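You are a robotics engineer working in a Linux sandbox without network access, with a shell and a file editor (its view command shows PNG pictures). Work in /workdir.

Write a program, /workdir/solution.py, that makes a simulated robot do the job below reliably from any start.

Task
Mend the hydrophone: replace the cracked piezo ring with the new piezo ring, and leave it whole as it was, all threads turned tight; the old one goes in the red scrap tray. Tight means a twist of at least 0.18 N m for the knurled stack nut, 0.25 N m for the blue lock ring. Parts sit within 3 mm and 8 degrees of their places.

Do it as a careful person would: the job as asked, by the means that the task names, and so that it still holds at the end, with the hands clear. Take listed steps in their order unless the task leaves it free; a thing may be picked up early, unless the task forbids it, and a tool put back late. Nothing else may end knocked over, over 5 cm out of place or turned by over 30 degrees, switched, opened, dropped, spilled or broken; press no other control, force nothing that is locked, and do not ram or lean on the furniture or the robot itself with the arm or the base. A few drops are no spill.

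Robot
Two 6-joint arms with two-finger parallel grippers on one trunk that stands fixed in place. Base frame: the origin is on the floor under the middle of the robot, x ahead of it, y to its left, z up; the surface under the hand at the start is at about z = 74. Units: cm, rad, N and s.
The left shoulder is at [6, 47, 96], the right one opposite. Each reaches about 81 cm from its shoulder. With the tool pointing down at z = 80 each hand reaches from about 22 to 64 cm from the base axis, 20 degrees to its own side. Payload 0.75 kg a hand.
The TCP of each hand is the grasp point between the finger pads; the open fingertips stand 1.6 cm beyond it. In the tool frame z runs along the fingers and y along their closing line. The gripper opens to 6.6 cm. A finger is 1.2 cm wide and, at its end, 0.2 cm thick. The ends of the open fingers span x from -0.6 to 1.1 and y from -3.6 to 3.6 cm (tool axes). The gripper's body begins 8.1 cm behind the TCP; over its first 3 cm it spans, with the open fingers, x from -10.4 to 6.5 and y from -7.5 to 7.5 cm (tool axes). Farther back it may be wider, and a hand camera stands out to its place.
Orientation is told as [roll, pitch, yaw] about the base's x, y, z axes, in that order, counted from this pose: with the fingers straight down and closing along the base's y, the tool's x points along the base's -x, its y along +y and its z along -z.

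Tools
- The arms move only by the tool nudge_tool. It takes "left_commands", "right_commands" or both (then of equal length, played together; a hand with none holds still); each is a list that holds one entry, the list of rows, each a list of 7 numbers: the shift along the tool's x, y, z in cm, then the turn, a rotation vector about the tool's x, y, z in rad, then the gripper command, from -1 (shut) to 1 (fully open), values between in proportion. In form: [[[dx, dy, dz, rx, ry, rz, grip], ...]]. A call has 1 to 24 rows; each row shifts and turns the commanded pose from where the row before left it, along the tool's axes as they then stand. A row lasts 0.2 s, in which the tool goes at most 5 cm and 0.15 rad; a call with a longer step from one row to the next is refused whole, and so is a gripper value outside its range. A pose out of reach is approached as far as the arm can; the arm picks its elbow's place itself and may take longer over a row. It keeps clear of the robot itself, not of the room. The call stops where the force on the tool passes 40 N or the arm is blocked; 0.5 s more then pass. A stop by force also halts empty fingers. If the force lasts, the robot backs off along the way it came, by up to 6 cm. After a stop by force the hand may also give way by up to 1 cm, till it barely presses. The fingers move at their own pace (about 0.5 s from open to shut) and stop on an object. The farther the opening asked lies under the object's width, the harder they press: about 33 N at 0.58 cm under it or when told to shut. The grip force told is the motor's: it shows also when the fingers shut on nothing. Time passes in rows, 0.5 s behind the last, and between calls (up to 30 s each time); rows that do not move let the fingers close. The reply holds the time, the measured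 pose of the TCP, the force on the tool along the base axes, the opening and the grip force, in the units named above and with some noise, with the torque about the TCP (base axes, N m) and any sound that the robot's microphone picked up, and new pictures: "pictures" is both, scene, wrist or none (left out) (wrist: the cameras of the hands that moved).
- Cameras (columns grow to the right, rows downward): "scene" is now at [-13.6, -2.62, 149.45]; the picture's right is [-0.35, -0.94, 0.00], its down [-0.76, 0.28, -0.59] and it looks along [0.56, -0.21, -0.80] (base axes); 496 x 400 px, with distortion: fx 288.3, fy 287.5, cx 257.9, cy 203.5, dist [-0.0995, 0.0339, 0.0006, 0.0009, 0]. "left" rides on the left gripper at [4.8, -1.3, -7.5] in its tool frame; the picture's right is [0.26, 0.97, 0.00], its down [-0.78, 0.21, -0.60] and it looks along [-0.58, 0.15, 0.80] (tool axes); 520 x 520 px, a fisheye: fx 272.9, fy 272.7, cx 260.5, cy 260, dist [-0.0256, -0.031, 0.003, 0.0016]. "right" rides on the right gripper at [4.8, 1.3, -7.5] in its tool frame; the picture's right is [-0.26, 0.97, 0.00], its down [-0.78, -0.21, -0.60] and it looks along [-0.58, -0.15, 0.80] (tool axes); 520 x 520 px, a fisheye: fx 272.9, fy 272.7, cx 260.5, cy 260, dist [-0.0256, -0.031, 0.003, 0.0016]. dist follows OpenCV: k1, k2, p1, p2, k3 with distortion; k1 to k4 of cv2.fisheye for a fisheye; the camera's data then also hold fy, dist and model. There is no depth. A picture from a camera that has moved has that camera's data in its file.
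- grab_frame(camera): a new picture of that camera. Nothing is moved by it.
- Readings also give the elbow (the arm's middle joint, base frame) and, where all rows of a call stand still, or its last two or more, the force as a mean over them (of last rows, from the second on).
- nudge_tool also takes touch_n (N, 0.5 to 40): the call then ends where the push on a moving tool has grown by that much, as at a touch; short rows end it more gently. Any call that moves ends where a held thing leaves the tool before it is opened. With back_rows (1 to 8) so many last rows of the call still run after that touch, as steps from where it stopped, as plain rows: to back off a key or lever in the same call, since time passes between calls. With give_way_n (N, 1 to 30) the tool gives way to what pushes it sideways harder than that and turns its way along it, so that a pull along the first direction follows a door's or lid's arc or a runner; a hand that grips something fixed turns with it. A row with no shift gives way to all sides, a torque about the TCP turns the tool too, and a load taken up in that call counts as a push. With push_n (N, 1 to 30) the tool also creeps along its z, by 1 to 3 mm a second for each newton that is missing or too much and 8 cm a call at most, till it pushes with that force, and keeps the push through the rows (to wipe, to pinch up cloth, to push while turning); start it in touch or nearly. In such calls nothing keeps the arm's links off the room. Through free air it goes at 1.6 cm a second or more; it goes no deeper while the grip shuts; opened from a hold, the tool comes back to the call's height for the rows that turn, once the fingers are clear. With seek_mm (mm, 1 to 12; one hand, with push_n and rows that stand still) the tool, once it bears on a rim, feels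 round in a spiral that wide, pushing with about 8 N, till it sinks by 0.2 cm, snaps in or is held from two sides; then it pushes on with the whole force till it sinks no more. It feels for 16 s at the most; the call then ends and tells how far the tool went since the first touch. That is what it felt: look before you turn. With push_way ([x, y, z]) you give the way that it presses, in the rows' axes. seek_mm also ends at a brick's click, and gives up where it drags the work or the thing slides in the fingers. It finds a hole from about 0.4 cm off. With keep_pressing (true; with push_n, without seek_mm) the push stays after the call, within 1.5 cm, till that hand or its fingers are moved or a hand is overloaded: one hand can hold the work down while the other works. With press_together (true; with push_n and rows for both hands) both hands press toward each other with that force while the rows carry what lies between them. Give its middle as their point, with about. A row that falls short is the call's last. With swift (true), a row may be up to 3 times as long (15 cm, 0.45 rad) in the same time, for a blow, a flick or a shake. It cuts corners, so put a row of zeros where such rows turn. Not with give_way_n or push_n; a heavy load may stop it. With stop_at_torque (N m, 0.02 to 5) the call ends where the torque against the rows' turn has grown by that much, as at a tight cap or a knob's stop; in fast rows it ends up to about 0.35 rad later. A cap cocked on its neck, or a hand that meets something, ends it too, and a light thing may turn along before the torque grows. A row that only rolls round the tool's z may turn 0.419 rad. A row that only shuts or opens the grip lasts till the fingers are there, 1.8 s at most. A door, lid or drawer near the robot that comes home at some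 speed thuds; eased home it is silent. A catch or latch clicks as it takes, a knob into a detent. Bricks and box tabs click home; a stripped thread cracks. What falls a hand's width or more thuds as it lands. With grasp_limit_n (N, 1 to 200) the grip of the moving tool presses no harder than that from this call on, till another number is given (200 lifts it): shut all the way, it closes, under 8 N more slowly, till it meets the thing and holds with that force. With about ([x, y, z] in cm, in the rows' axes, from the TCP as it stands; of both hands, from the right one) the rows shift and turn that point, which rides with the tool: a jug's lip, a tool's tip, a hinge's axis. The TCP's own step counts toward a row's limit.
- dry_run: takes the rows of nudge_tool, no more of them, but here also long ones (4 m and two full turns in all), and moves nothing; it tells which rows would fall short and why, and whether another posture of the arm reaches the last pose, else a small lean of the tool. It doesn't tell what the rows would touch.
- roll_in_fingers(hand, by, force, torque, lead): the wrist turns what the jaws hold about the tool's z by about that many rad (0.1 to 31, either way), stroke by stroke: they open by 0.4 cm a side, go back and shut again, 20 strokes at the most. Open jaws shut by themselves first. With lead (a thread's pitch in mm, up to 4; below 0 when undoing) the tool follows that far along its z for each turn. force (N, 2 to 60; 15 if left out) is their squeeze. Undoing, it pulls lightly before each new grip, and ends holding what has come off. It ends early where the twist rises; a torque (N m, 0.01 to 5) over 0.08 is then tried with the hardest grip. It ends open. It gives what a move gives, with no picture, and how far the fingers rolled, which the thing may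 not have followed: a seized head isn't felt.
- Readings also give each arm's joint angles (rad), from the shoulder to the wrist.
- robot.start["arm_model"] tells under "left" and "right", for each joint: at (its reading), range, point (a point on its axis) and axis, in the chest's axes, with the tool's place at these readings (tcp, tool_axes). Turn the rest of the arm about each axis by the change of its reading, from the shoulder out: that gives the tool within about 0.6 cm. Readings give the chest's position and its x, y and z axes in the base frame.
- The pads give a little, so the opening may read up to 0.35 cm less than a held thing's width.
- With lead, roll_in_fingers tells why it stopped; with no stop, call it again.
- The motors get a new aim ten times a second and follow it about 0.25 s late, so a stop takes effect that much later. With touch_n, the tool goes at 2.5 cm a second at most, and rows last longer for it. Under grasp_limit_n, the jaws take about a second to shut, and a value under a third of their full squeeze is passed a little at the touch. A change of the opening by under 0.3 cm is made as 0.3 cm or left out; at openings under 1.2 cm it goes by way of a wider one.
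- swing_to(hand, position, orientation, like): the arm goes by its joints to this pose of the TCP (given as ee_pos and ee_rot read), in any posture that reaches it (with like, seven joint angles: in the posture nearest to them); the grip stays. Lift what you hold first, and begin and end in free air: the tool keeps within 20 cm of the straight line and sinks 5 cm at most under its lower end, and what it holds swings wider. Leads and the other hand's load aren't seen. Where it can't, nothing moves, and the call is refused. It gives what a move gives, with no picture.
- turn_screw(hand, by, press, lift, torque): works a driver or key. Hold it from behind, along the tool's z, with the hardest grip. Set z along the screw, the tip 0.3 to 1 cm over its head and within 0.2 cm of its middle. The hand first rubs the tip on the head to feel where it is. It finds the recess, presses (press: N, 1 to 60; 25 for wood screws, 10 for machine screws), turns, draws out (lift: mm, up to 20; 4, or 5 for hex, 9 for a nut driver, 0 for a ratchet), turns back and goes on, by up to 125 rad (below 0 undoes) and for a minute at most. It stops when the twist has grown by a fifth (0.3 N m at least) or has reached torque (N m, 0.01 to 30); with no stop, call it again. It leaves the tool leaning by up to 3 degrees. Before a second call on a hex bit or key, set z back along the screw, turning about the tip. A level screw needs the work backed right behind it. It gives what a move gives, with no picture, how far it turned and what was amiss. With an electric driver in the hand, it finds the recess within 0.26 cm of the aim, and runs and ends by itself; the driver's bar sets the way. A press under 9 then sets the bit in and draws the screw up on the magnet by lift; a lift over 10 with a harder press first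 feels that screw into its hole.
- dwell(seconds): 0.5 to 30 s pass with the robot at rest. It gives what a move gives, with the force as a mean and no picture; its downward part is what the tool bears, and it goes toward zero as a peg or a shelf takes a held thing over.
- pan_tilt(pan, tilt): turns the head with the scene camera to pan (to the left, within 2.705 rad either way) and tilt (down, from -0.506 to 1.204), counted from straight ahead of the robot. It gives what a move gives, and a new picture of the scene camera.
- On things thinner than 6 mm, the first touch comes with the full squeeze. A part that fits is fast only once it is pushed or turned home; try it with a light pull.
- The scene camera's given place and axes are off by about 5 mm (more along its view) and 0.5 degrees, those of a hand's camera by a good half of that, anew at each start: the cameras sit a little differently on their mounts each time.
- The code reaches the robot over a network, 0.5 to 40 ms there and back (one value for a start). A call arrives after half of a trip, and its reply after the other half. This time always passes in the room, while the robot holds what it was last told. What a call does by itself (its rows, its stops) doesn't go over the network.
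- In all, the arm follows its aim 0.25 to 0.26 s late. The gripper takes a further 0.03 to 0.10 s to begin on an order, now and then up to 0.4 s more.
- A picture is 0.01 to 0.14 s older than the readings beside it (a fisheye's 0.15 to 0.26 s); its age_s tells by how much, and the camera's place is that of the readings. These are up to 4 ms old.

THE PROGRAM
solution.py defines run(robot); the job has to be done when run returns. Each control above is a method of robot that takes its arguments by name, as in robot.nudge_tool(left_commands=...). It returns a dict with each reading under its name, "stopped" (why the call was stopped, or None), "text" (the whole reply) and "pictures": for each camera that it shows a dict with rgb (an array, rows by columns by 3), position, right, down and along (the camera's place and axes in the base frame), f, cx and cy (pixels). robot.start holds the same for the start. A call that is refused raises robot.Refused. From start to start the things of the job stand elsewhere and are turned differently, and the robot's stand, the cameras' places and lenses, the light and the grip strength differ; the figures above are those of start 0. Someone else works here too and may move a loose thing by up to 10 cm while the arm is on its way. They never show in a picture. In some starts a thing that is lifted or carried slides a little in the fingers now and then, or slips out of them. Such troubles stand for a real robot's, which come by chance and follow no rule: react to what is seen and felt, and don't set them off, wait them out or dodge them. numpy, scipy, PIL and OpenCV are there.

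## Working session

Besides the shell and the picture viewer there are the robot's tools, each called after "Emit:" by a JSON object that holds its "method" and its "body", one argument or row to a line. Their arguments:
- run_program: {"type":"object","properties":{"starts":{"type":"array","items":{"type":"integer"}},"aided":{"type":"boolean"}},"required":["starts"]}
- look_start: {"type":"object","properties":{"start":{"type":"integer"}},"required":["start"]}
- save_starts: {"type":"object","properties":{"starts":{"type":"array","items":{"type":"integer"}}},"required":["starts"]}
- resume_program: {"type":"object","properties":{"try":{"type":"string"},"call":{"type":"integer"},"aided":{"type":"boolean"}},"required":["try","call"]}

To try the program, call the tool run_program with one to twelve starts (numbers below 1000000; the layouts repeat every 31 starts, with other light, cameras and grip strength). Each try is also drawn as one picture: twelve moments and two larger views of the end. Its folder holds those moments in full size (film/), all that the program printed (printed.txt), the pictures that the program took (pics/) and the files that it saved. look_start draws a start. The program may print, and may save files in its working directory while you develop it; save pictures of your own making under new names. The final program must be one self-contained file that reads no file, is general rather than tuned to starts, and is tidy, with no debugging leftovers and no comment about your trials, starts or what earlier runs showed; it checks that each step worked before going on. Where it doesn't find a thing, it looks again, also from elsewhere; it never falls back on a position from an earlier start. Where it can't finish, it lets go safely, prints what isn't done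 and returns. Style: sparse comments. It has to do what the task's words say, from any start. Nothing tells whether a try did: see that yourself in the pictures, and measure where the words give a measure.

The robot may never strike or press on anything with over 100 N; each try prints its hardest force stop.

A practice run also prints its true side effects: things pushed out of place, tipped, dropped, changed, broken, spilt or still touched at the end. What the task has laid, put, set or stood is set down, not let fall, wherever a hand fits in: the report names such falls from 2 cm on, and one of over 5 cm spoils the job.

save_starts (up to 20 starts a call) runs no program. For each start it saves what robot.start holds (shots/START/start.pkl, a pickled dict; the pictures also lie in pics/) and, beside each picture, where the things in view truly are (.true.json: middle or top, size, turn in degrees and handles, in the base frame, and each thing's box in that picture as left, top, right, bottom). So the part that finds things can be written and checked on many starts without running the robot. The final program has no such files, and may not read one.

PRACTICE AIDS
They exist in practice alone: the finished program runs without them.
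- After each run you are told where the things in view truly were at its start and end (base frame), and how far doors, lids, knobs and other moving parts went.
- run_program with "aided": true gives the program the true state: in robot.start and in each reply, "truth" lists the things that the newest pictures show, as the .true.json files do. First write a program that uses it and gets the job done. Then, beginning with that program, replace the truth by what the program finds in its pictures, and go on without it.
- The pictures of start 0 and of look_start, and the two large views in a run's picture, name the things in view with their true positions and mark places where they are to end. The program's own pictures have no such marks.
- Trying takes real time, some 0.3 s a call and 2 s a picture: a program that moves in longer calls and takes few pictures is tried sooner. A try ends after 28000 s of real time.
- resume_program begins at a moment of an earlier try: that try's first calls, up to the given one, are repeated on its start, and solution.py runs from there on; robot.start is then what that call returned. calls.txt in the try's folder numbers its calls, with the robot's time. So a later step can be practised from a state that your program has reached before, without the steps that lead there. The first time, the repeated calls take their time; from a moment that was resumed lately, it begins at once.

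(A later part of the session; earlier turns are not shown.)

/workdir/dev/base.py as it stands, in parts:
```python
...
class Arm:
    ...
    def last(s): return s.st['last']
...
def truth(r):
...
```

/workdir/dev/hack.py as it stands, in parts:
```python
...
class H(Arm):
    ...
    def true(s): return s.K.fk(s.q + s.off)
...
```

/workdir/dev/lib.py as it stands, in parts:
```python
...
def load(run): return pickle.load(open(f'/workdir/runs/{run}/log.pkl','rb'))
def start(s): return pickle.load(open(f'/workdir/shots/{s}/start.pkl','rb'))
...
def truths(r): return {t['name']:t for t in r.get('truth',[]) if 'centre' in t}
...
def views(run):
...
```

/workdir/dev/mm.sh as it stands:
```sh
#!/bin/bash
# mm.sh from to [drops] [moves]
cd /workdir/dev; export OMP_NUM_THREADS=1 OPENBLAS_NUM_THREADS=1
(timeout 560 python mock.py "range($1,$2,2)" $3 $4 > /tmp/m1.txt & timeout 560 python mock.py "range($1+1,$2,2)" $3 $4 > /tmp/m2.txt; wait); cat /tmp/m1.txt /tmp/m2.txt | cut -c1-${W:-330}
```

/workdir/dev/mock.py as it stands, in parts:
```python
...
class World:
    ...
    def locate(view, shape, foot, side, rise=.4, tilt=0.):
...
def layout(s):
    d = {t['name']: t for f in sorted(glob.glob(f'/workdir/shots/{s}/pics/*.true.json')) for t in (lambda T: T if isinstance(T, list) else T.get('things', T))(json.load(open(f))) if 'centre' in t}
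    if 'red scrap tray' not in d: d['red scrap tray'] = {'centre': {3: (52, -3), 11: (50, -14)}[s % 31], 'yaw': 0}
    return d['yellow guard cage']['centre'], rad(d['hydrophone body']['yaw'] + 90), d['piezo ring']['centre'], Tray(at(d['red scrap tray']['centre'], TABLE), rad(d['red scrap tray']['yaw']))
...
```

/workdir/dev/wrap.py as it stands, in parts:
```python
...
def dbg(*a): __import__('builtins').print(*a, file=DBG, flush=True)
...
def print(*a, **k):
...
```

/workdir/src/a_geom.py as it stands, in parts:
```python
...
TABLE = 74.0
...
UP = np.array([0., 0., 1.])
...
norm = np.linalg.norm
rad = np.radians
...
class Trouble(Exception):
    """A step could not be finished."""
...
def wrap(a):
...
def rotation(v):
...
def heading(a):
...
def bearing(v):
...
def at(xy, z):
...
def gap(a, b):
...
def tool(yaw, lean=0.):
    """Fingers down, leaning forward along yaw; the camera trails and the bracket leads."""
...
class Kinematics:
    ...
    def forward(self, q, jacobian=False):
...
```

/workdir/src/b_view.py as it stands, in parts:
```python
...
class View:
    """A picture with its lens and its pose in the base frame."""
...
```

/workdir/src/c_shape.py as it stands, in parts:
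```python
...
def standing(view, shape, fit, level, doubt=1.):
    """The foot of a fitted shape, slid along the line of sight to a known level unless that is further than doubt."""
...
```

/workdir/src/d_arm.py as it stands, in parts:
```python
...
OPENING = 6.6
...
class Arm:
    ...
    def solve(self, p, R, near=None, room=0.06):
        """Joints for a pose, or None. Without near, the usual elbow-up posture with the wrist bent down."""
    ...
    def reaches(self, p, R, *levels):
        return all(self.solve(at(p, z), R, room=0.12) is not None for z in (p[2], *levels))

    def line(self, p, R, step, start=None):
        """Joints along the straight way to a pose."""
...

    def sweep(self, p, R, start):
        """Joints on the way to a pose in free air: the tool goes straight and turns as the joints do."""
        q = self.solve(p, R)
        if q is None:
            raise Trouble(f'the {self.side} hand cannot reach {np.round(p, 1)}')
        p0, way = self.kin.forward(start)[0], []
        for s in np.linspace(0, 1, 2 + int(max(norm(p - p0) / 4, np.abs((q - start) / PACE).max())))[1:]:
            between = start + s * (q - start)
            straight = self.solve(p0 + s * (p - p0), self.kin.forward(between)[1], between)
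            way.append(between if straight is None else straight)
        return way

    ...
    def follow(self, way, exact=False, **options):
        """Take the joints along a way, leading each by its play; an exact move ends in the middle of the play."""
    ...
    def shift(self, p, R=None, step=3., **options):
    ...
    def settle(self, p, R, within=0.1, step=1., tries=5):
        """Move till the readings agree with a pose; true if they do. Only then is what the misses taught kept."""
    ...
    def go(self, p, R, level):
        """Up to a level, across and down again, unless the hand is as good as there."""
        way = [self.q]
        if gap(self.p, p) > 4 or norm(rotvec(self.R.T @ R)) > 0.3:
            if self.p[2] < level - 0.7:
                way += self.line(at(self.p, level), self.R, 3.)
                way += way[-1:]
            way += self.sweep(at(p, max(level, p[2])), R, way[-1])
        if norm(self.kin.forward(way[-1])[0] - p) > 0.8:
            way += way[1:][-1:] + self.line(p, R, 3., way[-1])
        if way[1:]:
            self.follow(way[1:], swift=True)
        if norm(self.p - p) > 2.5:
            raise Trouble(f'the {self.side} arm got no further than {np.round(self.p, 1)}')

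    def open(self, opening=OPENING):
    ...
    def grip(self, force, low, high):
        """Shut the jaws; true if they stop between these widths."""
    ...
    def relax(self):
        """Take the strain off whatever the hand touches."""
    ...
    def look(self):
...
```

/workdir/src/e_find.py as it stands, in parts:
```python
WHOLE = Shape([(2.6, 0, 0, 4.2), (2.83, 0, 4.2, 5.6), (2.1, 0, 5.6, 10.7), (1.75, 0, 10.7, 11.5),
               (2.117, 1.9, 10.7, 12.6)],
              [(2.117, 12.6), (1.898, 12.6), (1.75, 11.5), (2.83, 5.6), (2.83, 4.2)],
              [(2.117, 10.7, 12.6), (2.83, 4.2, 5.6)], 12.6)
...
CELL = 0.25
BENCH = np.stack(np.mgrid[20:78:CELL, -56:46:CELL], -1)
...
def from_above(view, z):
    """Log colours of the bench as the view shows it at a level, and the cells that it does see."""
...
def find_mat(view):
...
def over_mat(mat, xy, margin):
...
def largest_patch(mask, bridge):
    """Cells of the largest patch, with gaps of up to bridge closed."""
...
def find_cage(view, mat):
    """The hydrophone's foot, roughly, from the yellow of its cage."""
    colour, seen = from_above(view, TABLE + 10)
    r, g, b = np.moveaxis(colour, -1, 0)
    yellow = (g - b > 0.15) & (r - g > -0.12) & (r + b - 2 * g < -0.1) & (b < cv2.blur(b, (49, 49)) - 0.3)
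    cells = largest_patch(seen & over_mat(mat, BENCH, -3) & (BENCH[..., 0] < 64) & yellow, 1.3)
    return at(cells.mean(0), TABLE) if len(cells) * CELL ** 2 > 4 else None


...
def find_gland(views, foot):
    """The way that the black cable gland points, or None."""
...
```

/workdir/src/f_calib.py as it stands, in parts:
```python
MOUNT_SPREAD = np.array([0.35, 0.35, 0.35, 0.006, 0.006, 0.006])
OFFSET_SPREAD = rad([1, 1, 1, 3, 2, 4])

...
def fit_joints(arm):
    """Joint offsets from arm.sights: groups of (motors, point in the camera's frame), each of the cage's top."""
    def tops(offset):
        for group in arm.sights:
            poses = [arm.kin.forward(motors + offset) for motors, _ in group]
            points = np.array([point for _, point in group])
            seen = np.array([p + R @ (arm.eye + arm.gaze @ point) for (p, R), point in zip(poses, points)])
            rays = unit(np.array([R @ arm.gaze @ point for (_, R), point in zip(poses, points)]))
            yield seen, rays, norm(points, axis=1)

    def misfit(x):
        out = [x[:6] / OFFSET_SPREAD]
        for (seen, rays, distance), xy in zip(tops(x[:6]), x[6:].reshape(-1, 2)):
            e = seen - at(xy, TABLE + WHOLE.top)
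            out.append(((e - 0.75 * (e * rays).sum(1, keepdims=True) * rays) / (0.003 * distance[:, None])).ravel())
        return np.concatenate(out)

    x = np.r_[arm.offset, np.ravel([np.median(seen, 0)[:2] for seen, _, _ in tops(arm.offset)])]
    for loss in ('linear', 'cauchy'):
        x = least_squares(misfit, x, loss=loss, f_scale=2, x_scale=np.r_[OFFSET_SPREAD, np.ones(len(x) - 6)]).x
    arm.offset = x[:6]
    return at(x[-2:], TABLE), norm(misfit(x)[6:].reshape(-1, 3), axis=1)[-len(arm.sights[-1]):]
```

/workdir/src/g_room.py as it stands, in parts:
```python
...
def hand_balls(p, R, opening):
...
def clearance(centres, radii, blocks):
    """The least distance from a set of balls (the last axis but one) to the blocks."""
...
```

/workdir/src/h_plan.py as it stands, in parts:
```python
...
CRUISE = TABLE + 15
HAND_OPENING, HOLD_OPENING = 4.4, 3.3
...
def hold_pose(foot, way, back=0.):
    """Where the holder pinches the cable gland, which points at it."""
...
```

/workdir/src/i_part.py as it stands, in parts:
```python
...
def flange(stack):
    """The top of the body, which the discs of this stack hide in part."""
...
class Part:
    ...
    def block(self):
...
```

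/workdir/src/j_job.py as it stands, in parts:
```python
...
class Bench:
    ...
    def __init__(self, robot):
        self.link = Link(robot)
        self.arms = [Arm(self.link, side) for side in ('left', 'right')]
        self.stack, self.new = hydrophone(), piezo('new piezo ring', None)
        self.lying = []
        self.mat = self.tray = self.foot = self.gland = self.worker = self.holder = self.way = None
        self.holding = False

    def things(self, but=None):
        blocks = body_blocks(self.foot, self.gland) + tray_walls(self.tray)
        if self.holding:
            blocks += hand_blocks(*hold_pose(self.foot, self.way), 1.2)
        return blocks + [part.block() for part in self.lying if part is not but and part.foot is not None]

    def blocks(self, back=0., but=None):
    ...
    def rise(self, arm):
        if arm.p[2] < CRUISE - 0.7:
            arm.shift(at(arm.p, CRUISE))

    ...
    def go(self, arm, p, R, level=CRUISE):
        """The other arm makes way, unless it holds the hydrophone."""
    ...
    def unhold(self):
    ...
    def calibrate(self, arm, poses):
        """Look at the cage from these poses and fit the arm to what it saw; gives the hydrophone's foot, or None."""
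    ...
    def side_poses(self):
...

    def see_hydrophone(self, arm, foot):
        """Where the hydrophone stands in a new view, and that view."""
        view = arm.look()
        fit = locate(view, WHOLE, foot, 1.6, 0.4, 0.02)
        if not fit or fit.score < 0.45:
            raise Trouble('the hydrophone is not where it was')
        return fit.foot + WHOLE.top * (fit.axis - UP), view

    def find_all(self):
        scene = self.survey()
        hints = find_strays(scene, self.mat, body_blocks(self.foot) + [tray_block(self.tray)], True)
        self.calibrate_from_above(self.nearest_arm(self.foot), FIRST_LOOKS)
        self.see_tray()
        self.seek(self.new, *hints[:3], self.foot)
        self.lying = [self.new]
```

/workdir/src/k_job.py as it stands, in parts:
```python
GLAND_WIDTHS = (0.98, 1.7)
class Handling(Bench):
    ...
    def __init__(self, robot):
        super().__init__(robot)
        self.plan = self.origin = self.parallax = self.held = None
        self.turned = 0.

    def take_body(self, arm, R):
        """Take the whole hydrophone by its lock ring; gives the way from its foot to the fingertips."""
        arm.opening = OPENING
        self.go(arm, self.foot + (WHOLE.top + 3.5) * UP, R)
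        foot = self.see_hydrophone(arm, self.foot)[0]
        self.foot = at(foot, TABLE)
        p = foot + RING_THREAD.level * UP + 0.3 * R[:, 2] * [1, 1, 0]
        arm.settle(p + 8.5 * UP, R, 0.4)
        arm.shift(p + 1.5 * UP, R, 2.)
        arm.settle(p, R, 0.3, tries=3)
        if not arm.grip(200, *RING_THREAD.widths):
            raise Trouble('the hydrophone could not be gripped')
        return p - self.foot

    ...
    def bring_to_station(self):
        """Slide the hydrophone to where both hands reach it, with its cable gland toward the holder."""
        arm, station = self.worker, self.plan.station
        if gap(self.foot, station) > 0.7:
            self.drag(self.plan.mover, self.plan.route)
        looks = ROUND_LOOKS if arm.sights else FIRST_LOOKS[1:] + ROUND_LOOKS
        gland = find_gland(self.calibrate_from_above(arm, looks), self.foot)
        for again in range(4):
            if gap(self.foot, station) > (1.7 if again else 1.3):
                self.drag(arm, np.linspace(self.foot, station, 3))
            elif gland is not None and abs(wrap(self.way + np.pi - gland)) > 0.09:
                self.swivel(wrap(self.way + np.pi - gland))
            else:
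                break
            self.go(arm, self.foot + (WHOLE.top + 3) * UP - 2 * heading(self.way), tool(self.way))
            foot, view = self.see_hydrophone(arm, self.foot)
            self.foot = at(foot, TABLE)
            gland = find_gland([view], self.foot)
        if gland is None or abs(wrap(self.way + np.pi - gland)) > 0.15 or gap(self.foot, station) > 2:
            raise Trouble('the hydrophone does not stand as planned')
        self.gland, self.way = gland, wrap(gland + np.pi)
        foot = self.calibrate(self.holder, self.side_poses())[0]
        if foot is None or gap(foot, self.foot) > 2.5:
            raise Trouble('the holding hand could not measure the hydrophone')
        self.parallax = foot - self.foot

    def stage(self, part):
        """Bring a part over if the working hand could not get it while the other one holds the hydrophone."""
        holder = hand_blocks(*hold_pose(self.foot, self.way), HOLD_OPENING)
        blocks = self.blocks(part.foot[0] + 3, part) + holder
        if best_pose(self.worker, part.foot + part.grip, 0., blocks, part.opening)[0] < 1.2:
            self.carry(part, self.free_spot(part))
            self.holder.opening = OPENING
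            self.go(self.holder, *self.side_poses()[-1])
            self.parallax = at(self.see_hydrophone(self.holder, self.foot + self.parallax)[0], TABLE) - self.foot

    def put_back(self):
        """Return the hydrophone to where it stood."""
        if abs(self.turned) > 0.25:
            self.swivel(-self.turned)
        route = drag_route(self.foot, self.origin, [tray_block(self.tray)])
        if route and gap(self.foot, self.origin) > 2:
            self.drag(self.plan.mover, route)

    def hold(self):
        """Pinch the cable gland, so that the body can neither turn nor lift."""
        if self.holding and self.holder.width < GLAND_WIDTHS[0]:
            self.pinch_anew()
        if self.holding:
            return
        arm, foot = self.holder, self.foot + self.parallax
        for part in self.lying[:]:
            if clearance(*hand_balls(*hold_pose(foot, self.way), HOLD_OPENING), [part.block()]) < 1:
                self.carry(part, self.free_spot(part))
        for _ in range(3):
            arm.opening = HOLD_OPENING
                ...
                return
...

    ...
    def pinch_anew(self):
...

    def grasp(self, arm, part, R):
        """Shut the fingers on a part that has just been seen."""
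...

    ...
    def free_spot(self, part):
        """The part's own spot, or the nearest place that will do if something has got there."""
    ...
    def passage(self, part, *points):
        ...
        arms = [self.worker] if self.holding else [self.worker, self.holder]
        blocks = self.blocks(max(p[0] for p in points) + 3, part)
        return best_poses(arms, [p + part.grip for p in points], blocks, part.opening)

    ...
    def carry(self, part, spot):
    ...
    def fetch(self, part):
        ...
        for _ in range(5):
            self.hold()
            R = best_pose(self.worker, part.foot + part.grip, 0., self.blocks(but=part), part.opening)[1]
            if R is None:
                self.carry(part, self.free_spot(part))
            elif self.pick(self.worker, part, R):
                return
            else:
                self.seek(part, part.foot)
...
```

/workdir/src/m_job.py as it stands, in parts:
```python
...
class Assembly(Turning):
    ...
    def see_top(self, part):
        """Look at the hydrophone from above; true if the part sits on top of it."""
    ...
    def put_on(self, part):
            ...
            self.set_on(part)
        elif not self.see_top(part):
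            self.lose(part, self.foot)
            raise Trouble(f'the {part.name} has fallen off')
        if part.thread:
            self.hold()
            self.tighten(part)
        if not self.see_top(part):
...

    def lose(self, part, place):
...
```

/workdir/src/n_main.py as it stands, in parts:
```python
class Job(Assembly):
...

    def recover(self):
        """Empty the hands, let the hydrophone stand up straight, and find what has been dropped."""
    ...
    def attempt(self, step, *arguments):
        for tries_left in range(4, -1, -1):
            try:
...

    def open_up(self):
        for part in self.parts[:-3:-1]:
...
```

View /tmp/a.png

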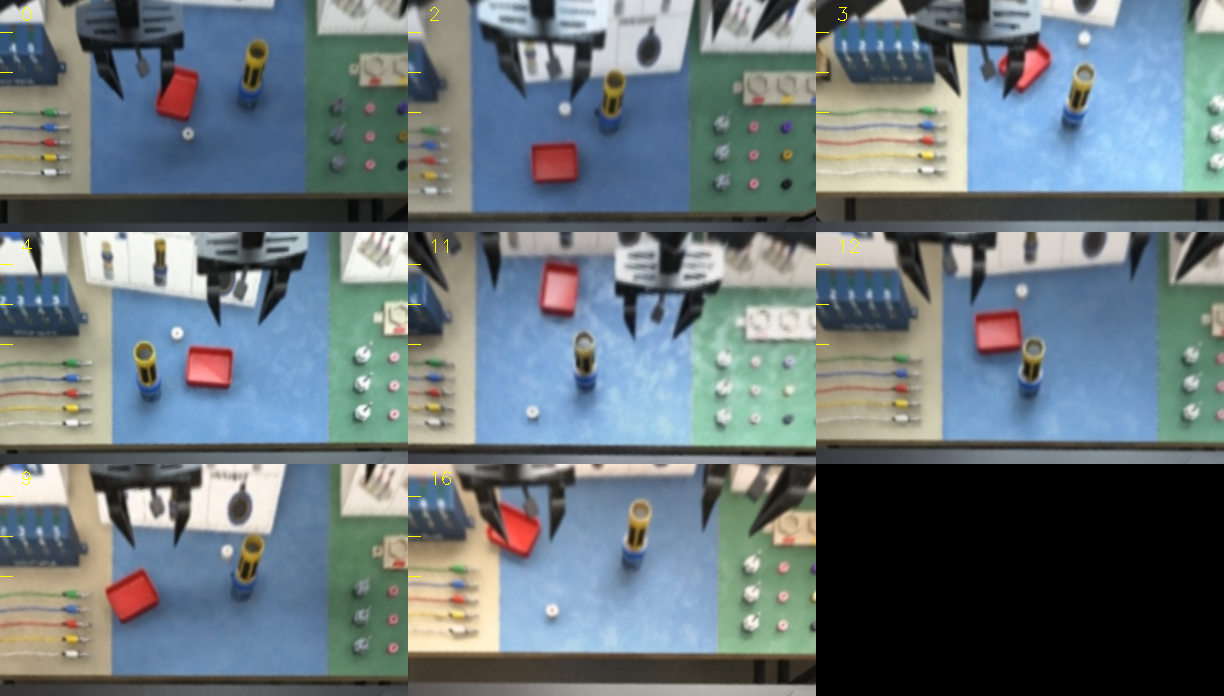

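```bash
cd /workdir/dev && sed -i "s/{3: (52, -3), 11: (50, -14)}/{3: (52, -3), 11: (61.8, 7.5)}/" mock.py && grep -h "tray \[" ../runs/037_start3/dbg.txt | head -1 | cut -c1-150; python mock.py "[11]" | cut -c1-300; cat > k7.py <<'E'
from lib import *
import lib
def cage2(view, mat):
    colour, seen = from_above(view, TABLE + 10)
    r, g, b = np.moveaxis(colour, -1, 0)
    yellow = (g - b) * (seen & over_mat(mat, BENCH, -3) & (BENCH[..., 0] < 64) & (r - g > -0.12) & (r + b - 2 * g < -0.1) & (b < cv2.blur(b, (49, 49)) - 0.3))
    cells = largest_patch(yellow > max(0.15, F * np.sort(yellow, None)[-60]), 1.3)
    return at(cells.mean(0), TABLE) if len(cells) * CELL ** 2 > 3 else None
data=[]
for run in sorted(glob.glob('/workdir/runs/03[78]_*')):
    run=os.path.basename(run); L=load(run); sc=[(View(r['pictures']['scene']),r) for n,k,r in L if n=='pan_tilt']; mat=find_mat(sc[0][0])
    n0=[int(l.split('#')[1].split()[0]) for l in open(f'/workdir/runs/{run}/dbg.txt') if l.startswith('== setup')] or [140]
    for v in views(run):
        if v.n<n0[0] and 'yellow guard cage' in v.truth and gap(v.p,v.truth['yellow guard cage']['centre'])<25: data.append((run,v.n,v,mat,v.truth['yellow guard cage']['centre']))
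    for v,r in sc[:1]: data.append((run,'scene',v,mat,truths(r)['yellow guard cage']['centre']))
for s in [*range(20),*range(31,51)]:
    v=View(start(s)['pictures']['scene']); T=json.load(open(glob.glob(f'/workdir/shots/{s}/pics/*scene.true.json')[0])); T=T if isinstance(T,list) else T.get('things',T)
    c=[t['centre'] for t in T if t['name']=='yellow guard cage']; mat=find_mat(v)
    if c and mat: data.append((s,'start',v,mat,c[0]))
print(len(data))
for F,f in ((0,find_cage),(.4,cage2),(.5,cage2),(.6,cage2),(.7,cage2)):
    E=[(lambda p:99 if p is None else gap(p,c))(f(v,mat)) for run,n,v,mat,c in data]; E=np.array(E)
    print(F,np.percentile(E,[50,90]),[(str(d[0])[-7:],d[1],round(float(e),1)) for d,e in zip(data,E) if e>3.3][:14])
E
python k7.py
```

```text
   tray Tray(middle=array([60.56, -5.19, 74.  ]), angle=np.float32(-0.7853981)) tray [60.1, -5.8, 75.2] y135 t0
11 OK  t=634 n=394 cpu 7 back 0.0 {'room': (-1.75, 366), 'parts': (-0.07, 366)}
495
0 [ 0.989 27.98 ] [('start15', 15, 99.0), ('start15', 17, 99.0), ('_start3', 15, 99.0), ('_start3', 17, 99.0), ('_start3', 65, 99.0), ('_start6', 14, 37.5), ('_start6', 16, 99.0), ('_start6', 18, 99.0), ('_start6', 40, 30.9), ('_start6', 63, 26.2), ('_start6', 79, 26.4), ('_start6', 82, 99.0), ('_start6', 85, 99.0), ('_start6', 97, 29.0)]
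0.4 [1.063 3.251] [('start15', 15, 99.0), ('start15', 17, 99.0), ('_start3', 15, 99.0), ('_start3', 17, 99.0), ('_start3', 65, 99.0), ('_start6', 16, 99.0), ('_start6', 18, 99.0), ('_start6', 79, 26.3), ('_start6', 82, 99.0), ('_start6', 85, 29.8), ('_start6', 121, 99.0), ('_start0', 79, 25.2), ('start10', 17, 14.7), ('start10', 65, 37.6)]
0.5 [1.218 3.522] [('start15', 15, 99.0), ('start15', 17, 99.0), ('start15', 44, 3.3), ('_start3', 15, 99.0), ('_start3', 17, 99.0), ('_start3', 65, 99.0), ('_start6', 16, 99.0), ('_start6', 18, 99.0), ('_start6', 82, 99.0), ('_start6', 85, 29.8), ('_start6', 121, 99.0), ('_start0', 15, 4.1), ('_start0', 79, 25.9), ('start10', 17, 14.7)]
0.6 [1.431 4.12 ] [('start15', 15, 99.0), ('start15', 17, 99.0), ('_start3', 15, 99.0), ('_start3', 17, 99.0), ('_start3', 65, 99.0), ('_start6', 16, 99.0), ('_start6', 18, 99.0), ('_start6', 82, 99.0), ('_start6', 85, 29.8), ('_start6', 121, 99.0), ('_start0', 15, 4.3), ('_start0', 17, 3.6), ('_start0', 79, 26.0), ('start10', 17, 14.7)]
0.7 [1.684 4.822] [('start15', 15, 99.0), ('start15', 17, 99.0), ('_start3', 15, 99.0), ('_start3', 17, 99.0), ('_start3', 65, 99.0), ('_start6', 16, 99.0), ('_start6', 18, 99.0), ('_start6', 73, 4.0), ('_start6', 82, 99.0), ('_start6', 85, 29.9), ('_start6', 105, 3.8), ('_start6', 121, 99.0), ('_start0', 15, 5.7), ('_start0', 17, 4.1)]
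```

```bash
cd /workdir/dev && sed -i "s/{3: (52, -3), 11: (61.8, 7.5)}\[s % 31\], 'yaw': 0}/{3: (60.1, -5.8), 11: (62.6, 7.5)}[s % 31], 'yaw': {3: 135, 11: -8}[s % 31]}/" mock.py && python - <<'E'
s=open('k7.py').read()
s=s.replace("    for v in views(run):\n","    ns={n for v,sh,f,n in pickle.load(open(f'/workdir/runs/{run}/views.pkl','rb'))[1] if sh[3]>12}\n    for v in views(run):\n").replace("if v.n<n0[0] and","if v.n in ns and").replace("(.4,cage2),(.5,cage2),(.6,cage2),(.7,cage2)","(.3,cage2),(.4,cage2),(.5,cage2)").replace("<25: data","<45: data")
open('k7.py','w').write(s)
E
python k7.py
```

```text
553
0 [0.881 3.424] [('_start6', 14, 37.5), ('_start6', 40, 30.9), ('_start6', 63, 26.2), ('_start6', 79, 26.4), ('_start6', 97, 29.0), ('start11', 7, 29.1), ('start11', 41, 25.5), ('start11', 43, 25.2), ('start11', 57, 24.0), ('start12', 29, 31.3), ('start12', 51, 27.5), ('start13', 'scene', 3.4), ('_start2', 39, 36.9), ('_start2', 89, 15.2)]
0.3 [0.869 2.257] [('_start6', 79, 26.4), ('start13', 'scene', 3.4), ('13', 'start', 3.3)]
0.4 [0.96  2.306] [('_start6', 79, 26.3), ('_start2', 153, 3.4), ('_start2', 171, 3.4), ('_start8', 87, 3.4)]
0.5 [1.069 2.412] [('start15', 44, 3.3), ('_start2', 147, 3.6), ('_start2', 149, 3.5), ('_start2', 151, 3.6), ('_start2', 153, 3.7), ('_start2', 171, 3.6), ('_start8', 87, 3.7), ('_start9', 74, 4.1)]
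```

```bash
cd /workdir/dev && python - <<'E'
from lib import *
import re
np.set_printoptions(precision=2)
for run in sorted(glob.glob('/workdir/runs/03[78]_*')):
    run=os.path.basename(run); V={v.n:v for v in views(run)}; S=load(run)[0][2]; last={}; n=0
    for l in open(f'/workdir/runs/{run}/dbg.txt'):
        m=re.match(r' +fit #(\d+)',l)
        if m: n=int(m[1])
        m=re.match(r' +joints (\w+) \[(.*?)\] \[(.*?)\] \[(.*?)\]',l)
        if m: last[m[1]]=(n,np.array(m[2].split(),float),rad(np.array(m[4].split(),float)))
    for side,(n,foot,off) in last.items():
        v=V[n]; K=Kinematics(S,side); c=np.array(v.truth['yellow guard cage']['centre']); a=bearing(c-K.shoulder); B=np.array([heading(a),heading(a+np.pi/2),UP])
        q=v.motors; d=K.forward(q+off)[0]-K.forward(q)[0]
        print(run[4:],side[0],'foot err r,t',(B@(foot-c))[:2],'pad shift',B@d,np.degrees(off).round(1))
E
```

```text
start15 l foot err r,t [ 0.3  -0.17] pad shift [ 0.19 -0.29  0.05] [ 0.  -0.3  0.4  0.8 -0.9 -2. ]
start15 r foot err r,t [-0.37 -1.8 ] pad shift [-0.61 -0.87 -1.05] [ 0.  -0.   0.3 -4.7 -0.1  0.6]
start3 r foot err r,t [0.52 0.08] pad shift [0.68 0.56 0.34] [ 0.  -0.2 -0.4  1.5 -1.3  0.7]
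start3 l foot err r,t [0.1  1.83] pad shift [ 0.03  1.01 -0.81] [ 0.   0.3 -0.  -3.6 -1.6 -0.4]
start6 l foot err r,t [-0.12  0.11] pad shift [-0.19 -0.22 -0.14] [-0.   0.2 -0.3 -0.9  1.  -2.5]
start6 r foot err r,t [0.41 1.91] pad shift [-0.07  1.96  0.18] [-0.  -0.4  0.1  5.3 -0.1  5.6]
start0 r foot err r,t [ 0.75 -1.  ] pad shift [ 1.32 -0.27  0.07] [ 0.   0.4 -0.8 -0.7 -2.5 -1.1]
start0 l foot err r,t [ 0.11 -0.11] pad shift [ 0.07 -0.04  0.1 ] [ 0.   0.  -0.1  0.3  0.1  2.4]
start10 r foot err r,t [ 0.39 -0.17] pad shift [0.61 0.13 0.09] [ 0.  -0.1 -0.   0.3 -1.6 -3.7]
start10 l foot err r,t [-0.04 -0.94] pad shift [-0.14 -0.59  0.42] [ 0.  -0.1 -0.2  1.2  1.7  4. ]
start11 l foot err r,t [-0.06  0.01] pad shift [-0.07  0.08  0.33] [-0.  -0.5  0.3 -0.1  0.   3.8]
start11 r foot err r,t [ 0.27 -0.87] pad shift [ 0.26 -0.54 -0.17] [ 0.   0.2 -0.3 -0.9 -1.3 -0.2]
start12 r foot err r,t [0.33 0.21] pad shift [0.31 0.36 0.16] [ 0.  -0.2  0.   1.  -0.8 -0.8]
start12 l foot err r,t [ 0.04 -0.19] pad shift [-0.14 -0.15 -0.08] [-0.   0.1 -0.1 -0.2  0.7 -0.2]
start13 r foot err r,t [0.24 0.83] pad shift [0.1  0.93 0.32] [ 0.  -0.4 -0.   2.5 -0.2 -0.4]
start13 l foot err r,t [-0.01 -0.64] pad shift [-0.02 -0.26  0.31] [-0.  -0.2  0.2  1.1  0.2 -0.5]
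start2 r foot err r,t [-0.01  2.36] pad shift [-0.14  1.17  0.67] [ 0.  -0.1  0.1  3.7  1.8 -4.5]
start2 l foot err r,t [-0.33 -0.02] pad shift [-0.35  0.21 -0.01] [-0.  -0.5  0.9 -0.6  0.1 -1.1]
start4 l foot err r,t [0.23 0.87] pad shift [ 0.13  0.64 -0.12] [ 0.  -0.2 -0.  -1.4 -1.5  5.7]
start4 r foot err r,t [-0.14  0.69] pad shift [-0.49  0.28  0.3 ] [-0.  -0.3 -0.   0.8  1.4  0. ]
start5 r foot err r,t [0.04 0.69] pad shift [-0.1   0.55  0.05] [ 0.  -0.3  0.5  1.5 -0.2  2.3]
start6 l foot err r,t [-0.1   0.08] pad shift [-0.22 -0.22 -0.13] [-0.   0.2 -0.3 -0.9  1.  -2.3]
start6 r foot err r,t [0.45 1.95] pad shift [0.04 1.97 0.35] [ 0.  -0.3  0.   5.3 -0.1  5.7]
start7 l foot err r,t [0.5  0.23] pad shift [0.6  0.37 0.47] [ 0.  -0.2 -0.2  0.8 -1.5 -0.5]
start7 r foot err r,t [ 0.31 -0.22] pad shift [0.33 0.03 0.3 ] [ 0.  -0.2 -0.2  0.1 -0.5  0.2]
start8 r foot err r,t [0.21 0.2 ] pad shift [0.19 0.37 0.26] [-0.  -0.2 -0.2  1.  -0.3  1.7]
start8 l foot err r,t [ 0.06 -2.6 ] pad shift [-0.82 -0.16 -0.58] [ 0.  -0.3  0.1  4.9  1.6 -0.7]
start9 r foot err r,t [ 0.04 -0.61] pad shift [ 0.04 -1.27  0.08] [-0.   0.  -0.2 -3.6  0.2 -0.5]
start9 l foot err r,t [ 0.2  -1.24] pad shift [ 0.37 -0.47  0.84] [ 0.  -0.3  0.2  3.2 -0.3 -0.1]
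```

```bash
cd /workdir && cat > /tmp/sub.py <<'E'
def sub(f, a, b, n=1):
    f = '/workdir/' + f; s = open(f).read(); assert s.count(a) == n, (f, a, s.count(a)); open(f, 'w').write(s.replace(a, b))
def between(f, a, b, new):
    f = '/workdir/' + f; s = open(f).read(); i = s.index(a); j = s.index(b, i); open(f, 'w').write(s[:i] + new + s[j:])
E
python - <<'E'
exec(open('/tmp/sub.py').read())
between('src/e_find.py', "    yellow = (g - b > 0.15)", "    return at(cells", '''    hue = (r - g > -0.12) & (r + b - 2 * g < -0.1) & (b < cv2.blur(b, (49, 49)) - 0.3)
    yellow = (g - b) * (hue & seen & over_mat(mat, BENCH, -3) & (BENCH[..., 0] < 64))
    cells = largest_patch(yellow > max(0.15, np.sort(yellow, None)[-60] / 3), 1.3)
''')
sub('src/e_find.py', "CELL ** 2 > 4 else", "CELL ** 2 > 3 else")
sub('src/f_calib.py', "rad([1, 1, 1, 3, 2, 4])", "rad([3, 1, 1, 3, 2, 4])")
sub('src/f_calib.py', '''    """Joint offsets from arm.sights: groups of (motors, point in the camera's frame), each of the cage's top."""
''', '''    """Joint offsets from arm.sights: groups of (motors, point in the camera's frame), each of the cage's top.

    The first joint's offset does not show in them; it is taken to leave the fingertips where they are read.
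    """
    def facing(offset):
        return arm.facing(arm.kin.forward(arm.sights[0][0][0] + offset)[0])

''')
sub('src/f_calib.py', "out = [x[:6] / OFFSET_SPREAD]", "out = [x[:6] / OFFSET_SPREAD, [(facing(x[:6]) - facing(0)) / 0.01]]")
sub('src/f_calib.py', "misfit(x)[6:]", "misfit(x)[7:]")
sub('src/d_arm.py', '''        return all(self.solve(at(p, z), R, room=0.12) is not None for z in (p[2], *levels))
''', '''        """True if the pose, also at these other levels, leaves all joints some room and the elbow bent."""
        return all(q is not None and q[2] > 0.45 for q in (self.solve(at(p, z), R, room=0.12) for z in (p[2], *levels)))
''')
sub('src/d_arm.py', '''    def sweep(self, p, R, start):''', '''    def ascent(self, level):
        """Joints straight up to a level, or up and a little back where the arm is stretched."""
        for back in range(8):
            p = at(self.p, level) - back * heading(self.facing(self.p))
            q = self.solve(p, self.R, self.q, room=0.01)
            if q is not None and q[2] > 0.3:
                break
        return self.line(p, self.R, 3.)

    def sweep(self, p, R, start):''')
sub('src/d_arm.py', "self.line(at(self.p, level), self.R, 3.)", "self.ascent(level)")
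sub('src/j_job.py', "arm.shift(at(arm.p, CRUISE))", "arm.follow(arm.ascent(CRUISE))")
between('src/j_job.py', "    def see_hydrophone(", "    def find_all", '''    def see_hydrophone(self, arm):
        """Renew the place of the hydrophone, whatever is left on it, from a new view; gives that view."""
        view, tall = arm.look(), self.stack and self.stack[-1].height > 2
        shape, seat = (self.stack[-1].shape, self.stack[-1].seat) if tall else (flange(self.stack), 0.)
        fit = locate(view, shape, self.foot + seat * UP, 2.5, 0.5)
        if not fit or fit.score < 0.45:
            raise Trouble('the hydrophone is not where it was')
        self.foot = at(standing(view, shape, fit, TABLE + seat), TABLE)
        return view

    def see_gland(self):
        """The way that the cable gland points, or None."""
        self.worker.opening = OPENING
        self.go(self.worker, self.foot + (WHOLE.top + 3) * UP - 2 * heading(self.way), tool(self.way))
        return find_gland([self.see_hydrophone(self.worker)], self.foot)

    def calibrate_holder(self):
        """Fit the holder to looks from its side, and turn its frame into line with the worker's."""
        arm = self.holder
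        foot = self.calibrate(arm, self.side_poses())[0]
        if foot is None or gap(foot, self.foot) > 4.5:
            raise Trouble('the holding hand could not measure the hydrophone')
        turn = arm.facing(self.foot) - arm.facing(foot)
        arm.offset[0] += turn
        self.parallax = arm.kin.shoulder + rotation(turn * UP) @ (foot - arm.kin.shoulder) - self.foot

''')
sub('src/j_job.py', "self.gland = self.worker = self.holder = self.way = None", "self.gland = self.worker = self.holder = self.way = self.parallax = None")
sub('src/k_job.py', "self.plan = self.origin = self.parallax = self.held = None", "self.plan = self.origin = self.held = None")
sub('src/k_job.py', '''        foot = self.see_hydrophone(arm, self.foot)[0]
        self.foot = at(foot, TABLE)
        p = foot + RING''', '''        self.see_hydrophone(arm)
        p = self.foot + RING''')
between('src/k_job.py', "            self.go(arm, self.foot + (WHOLE.top + 3) * UP - 2", "        if gland is None or abs", "            gland = self.see_gland()\n")
between('src/k_job.py', "        foot = self.calibrate(self.holder, self.side_poses())[0]", "\n    def stage", "        self.calibrate_holder()\n")
between('src/k_job.py', "            self.holder.opening = OPENING\n", "\n    def put_back", "")
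between('src/k_job.py', "        if self.holding and self.holder.width < GLAND", "    def grasp(", '''        if self.holder.width < GLAND_WIDTHS[0]:
            self.unhold()
        for _ in range(4):
            if self.holding:
                return
            for part in self.lying[:]:
                if clearance(*hand_balls(*hold_pose(self.foot, self.way), HOLD_OPENING), [part.block()]) < 1:
                    self.carry(part, self.free_spot(part))
            gland = self.see_gland()
            if gland is not None and abs(wrap(gland - self.gland)) < 0.7:
                self.gland, self.way = gland, wrap(gland + np.pi)
            self.pinch()
        if not self.holding:
            raise Trouble('the cable gland could not be gripped')

    def pinch(self):
        arm, foot = self.holder, self.foot + self.parallax
        p, R = hold_pose(foot, self.way)
        arm.opening = HOLD_OPENING
        self.go(arm, p - 4.5 * R[:, 2], R)
        for slack in (0.3, 0.35, 0.5):
            arm.settle(p - 2 * R[:, 2], R, 0.2)
            arm.settle(p, R, 0.25, tries=3)
            if norm(arm.p - p) < slack:
                self.holding = arm.grip(200, *GLAND_WIDTHS)
                break
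        arm.least_width = -1.
        arm.relax()
        if not self.holding:
            arm.open(HOLD_OPENING)
            arm.shift(p - 4.5 * R[:, 2], R)

''')
sub('src/k_job.py', '''        blocks = self.blocks(max(p[0] for p in points) + 3, part)
''', '''        blocks = self.blocks(max(p[0] + (8 if p[2] > TABLE else 3) for p in points), part)
''')
sub('src/m_job.py', '''        elif not self.see_top(part):
            self.lose(part, self.foot)
            raise Trouble(f'the {part.name} has fallen off')
        if part.thread:
            self.hold()
''', '''        else:
            self.hold()
            if not self.see_top(part):
                self.lose(part, self.foot)
                raise Trouble(f'the {part.name} has fallen off')
        if part.thread:
''')
sub('src/n_main.py', '''    def recover(self):''', '''    def recover(self, trouble):''')
sub('src/n_main.py', '''        if self.holding:
            self.pinch_anew()
''', '''        if not isinstance(trouble, Dropped):
            self.unhold()
''')
between('src/n_main.py', "        for tries_left in", "    def open_up", '''        last = None
        for _ in range(6):
            try:
                if last:
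                    print(f'Trying again: {last}.')
                    self.recover(last)
                return step(*arguments)
            except Trouble as trouble:
                last = trouble
        raise last

''')
E
grep -n "see_hydrophone\|pinch" src/*.py | cut -c1-140; sed -n '/def passage/,/def relay/p' src/k_job.py; dev/mk.sh g4 && dev/mm.sh 0 20
```

```text
src/h_plan.py:37:    """Where the holder pinches the cable gland, which points at it."""
src/j_job.py:180:    def see_hydrophone(self, arm):
src/j_job.py:194:        return find_gland([self.see_hydrophone(self.worker)], self.foot)
src/k_job.py:18:        self.see_hydrophone(arm)
src/k_job.py:112:            self.pinch()
src/k_job.py:116:    def pinch(self):
    def passage(self, part, *points):
        """An arm and its orientations to take a part between points, or (None, None)."""
        arms = [self.worker] if self.holding else [self.worker, self.holder]
        blocks = self.blocks(max(p[0] + (8 if p[2] > TABLE else 3) for p in points), part)
        return best_poses(arms, [p + part.grip for p in points], blocks, part.opening)

    def relay(self, part, spot):
1978 solution.py
0 OK  t=756 n=465 cpu 13 back 0.0 {}
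2 OK  t=743 n=462 cpu 9 back 0.0 {}
4 OK  t=760 n=471 cpu 9 back 0.0 {}
6 OK  t=769 n=474 cpu 11 back 0.0 {}
8 OK  t=752 n=456 cpu 10 back 0.1 {}
10 OK  t=752 n=464 cpu 10 back 0.0 {}
12 OK  t=726 n=452 cpu 9 back 0.8 {'room': (-0.07, 65)}
14 OK  t=720 n=440 cpu 10 back 0.0 {}
16 OK  t=781 n=470 cpu 18 back 0.0 {}
18 OK  t=765 n=466 cpu 13 back 0.0 {'parts': (-0.07, 437)}
1 OK  t=672 n=408 cpu 9 back 0.0 {}
3 OK  t=656 n=401 cpu 8 back 0.0 {'room': (-2.42, 64)}
5 OK  t=700 n=423 cpu 10 back 0.1 {}
7 OK  t=682 n=417 cpu 11 back 0.0 {}
9 OK  t=676 n=412 cpu 10 back 0.0 {'load': (-0.04, 285)}
11 BAD t=616 n=392 cpu 312 back 6.5 {} TA: the upper piezo ring cannot be handed over. Stopped: the upper piezo ring cannot be handed over.
13 OK  t=623 n=381 cpu 12 back 0.0 {}
15 OK  t=637 n=399 cpu 13 back 0.1 {}
17 OK  t=649 n=398 cpu 10 back 0.0 {}
19 OK  t=681 n=411 cpu 10 back 0.0 {}
```

```bash
cd /workdir; wc -l src/* dev/*.py dev/*.sh; ls
```

```text
   119 src/a_geom.py
   107 src/b_view.py
   138 src/c_shape.py
   249 src/d_arm.py
    95 src/e_find.py
    67 src/f_calib.py
    58 src/g_room.py
   109 src/h_plan.py
    48 src/i_part.py
   212 src/j_job.py
   255 src/k_job.py
    90 src/l_job.py
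   201 src/m_job.py
   109 src/n_main.py
    28 dev/an1.py
    45 dev/an10.py
     7 dev/an11.py
    13 dev/an12.py
    52 dev/an13.py
    65 dev/an14.py
    10 dev/an15.py
    18 dev/an16.py
     6 dev/an17.py
    19 dev/an18.py
    10 dev/an2.py
    38 dev/an3.py
    19 dev/an4.py
    37 dev/an5.py
    24 dev/an6.py
    23 dev/an7.py
    18 dev/an8.py
     7 dev/an9.py
    80 dev/ba.py
   112 dev/base.py
    19 dev/e1.py
    14 dev/e10.py
    12 dev/e11.py
    17 dev/e12.py
    13 dev/e13.py
    15 dev/e14.py
    13 dev/e15.py
    18 dev/e16.py
    15 dev/e17.py
    37 dev/e18.py
    21 dev/e2.py
    12 dev/e3.py
    10 dev/e4.py
    12 dev/e5.py
    19 dev/e6.py
    19 dev/e7.py
    12 dev/e8.py
    10 dev/e9.py
    32 dev/f1.py
    25 dev/f2.py
    16 dev/f3.py
    19 dev/f4.py
    30 dev/f5.py
    10 dev/fits.py
    11 dev/g1.py
    42 dev/g2.py
    75 dev/g3.py
    27 dev/g4.py
    61 dev/hack.py
    20 dev/k1.py
     8 dev/k2.py
    18 dev/k3.py
     7 dev/k4.py
    20 dev/k5.py
    26 dev/k6.py
    24 dev/k7.py
    11 dev/lay.py
    11 dev/lg.py
    35 dev/lib.py
   136 dev/mock.py
    15 dev/pics.py
     7 dev/plans.py
    16 dev/plot.py
    12 dev/t1.py
    11 dev/t2.py
    27 dev/t3.py
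    15 dev/t4.py
    13 dev/t5.py
    12 dev/t6.py
     9 dev/t7.py
     8 dev/t8.py
    11 dev/w1.py
    13 dev/w2.py
    29 dev/w3.py
     9 dev/w4.py
    30 dev/w5.py
    12 dev/w6.py
    18 dev/w7.py
    20 dev/w8.py
    19 dev/w9.py
    94 dev/wrap.py
     2 dev/d.sh
     2 dev/mk.sh
     4 dev/mm.sh
     2 dev/sum.sh
  3850 total
dev
old
pics
runs
shots
solution.py
src
start0
```

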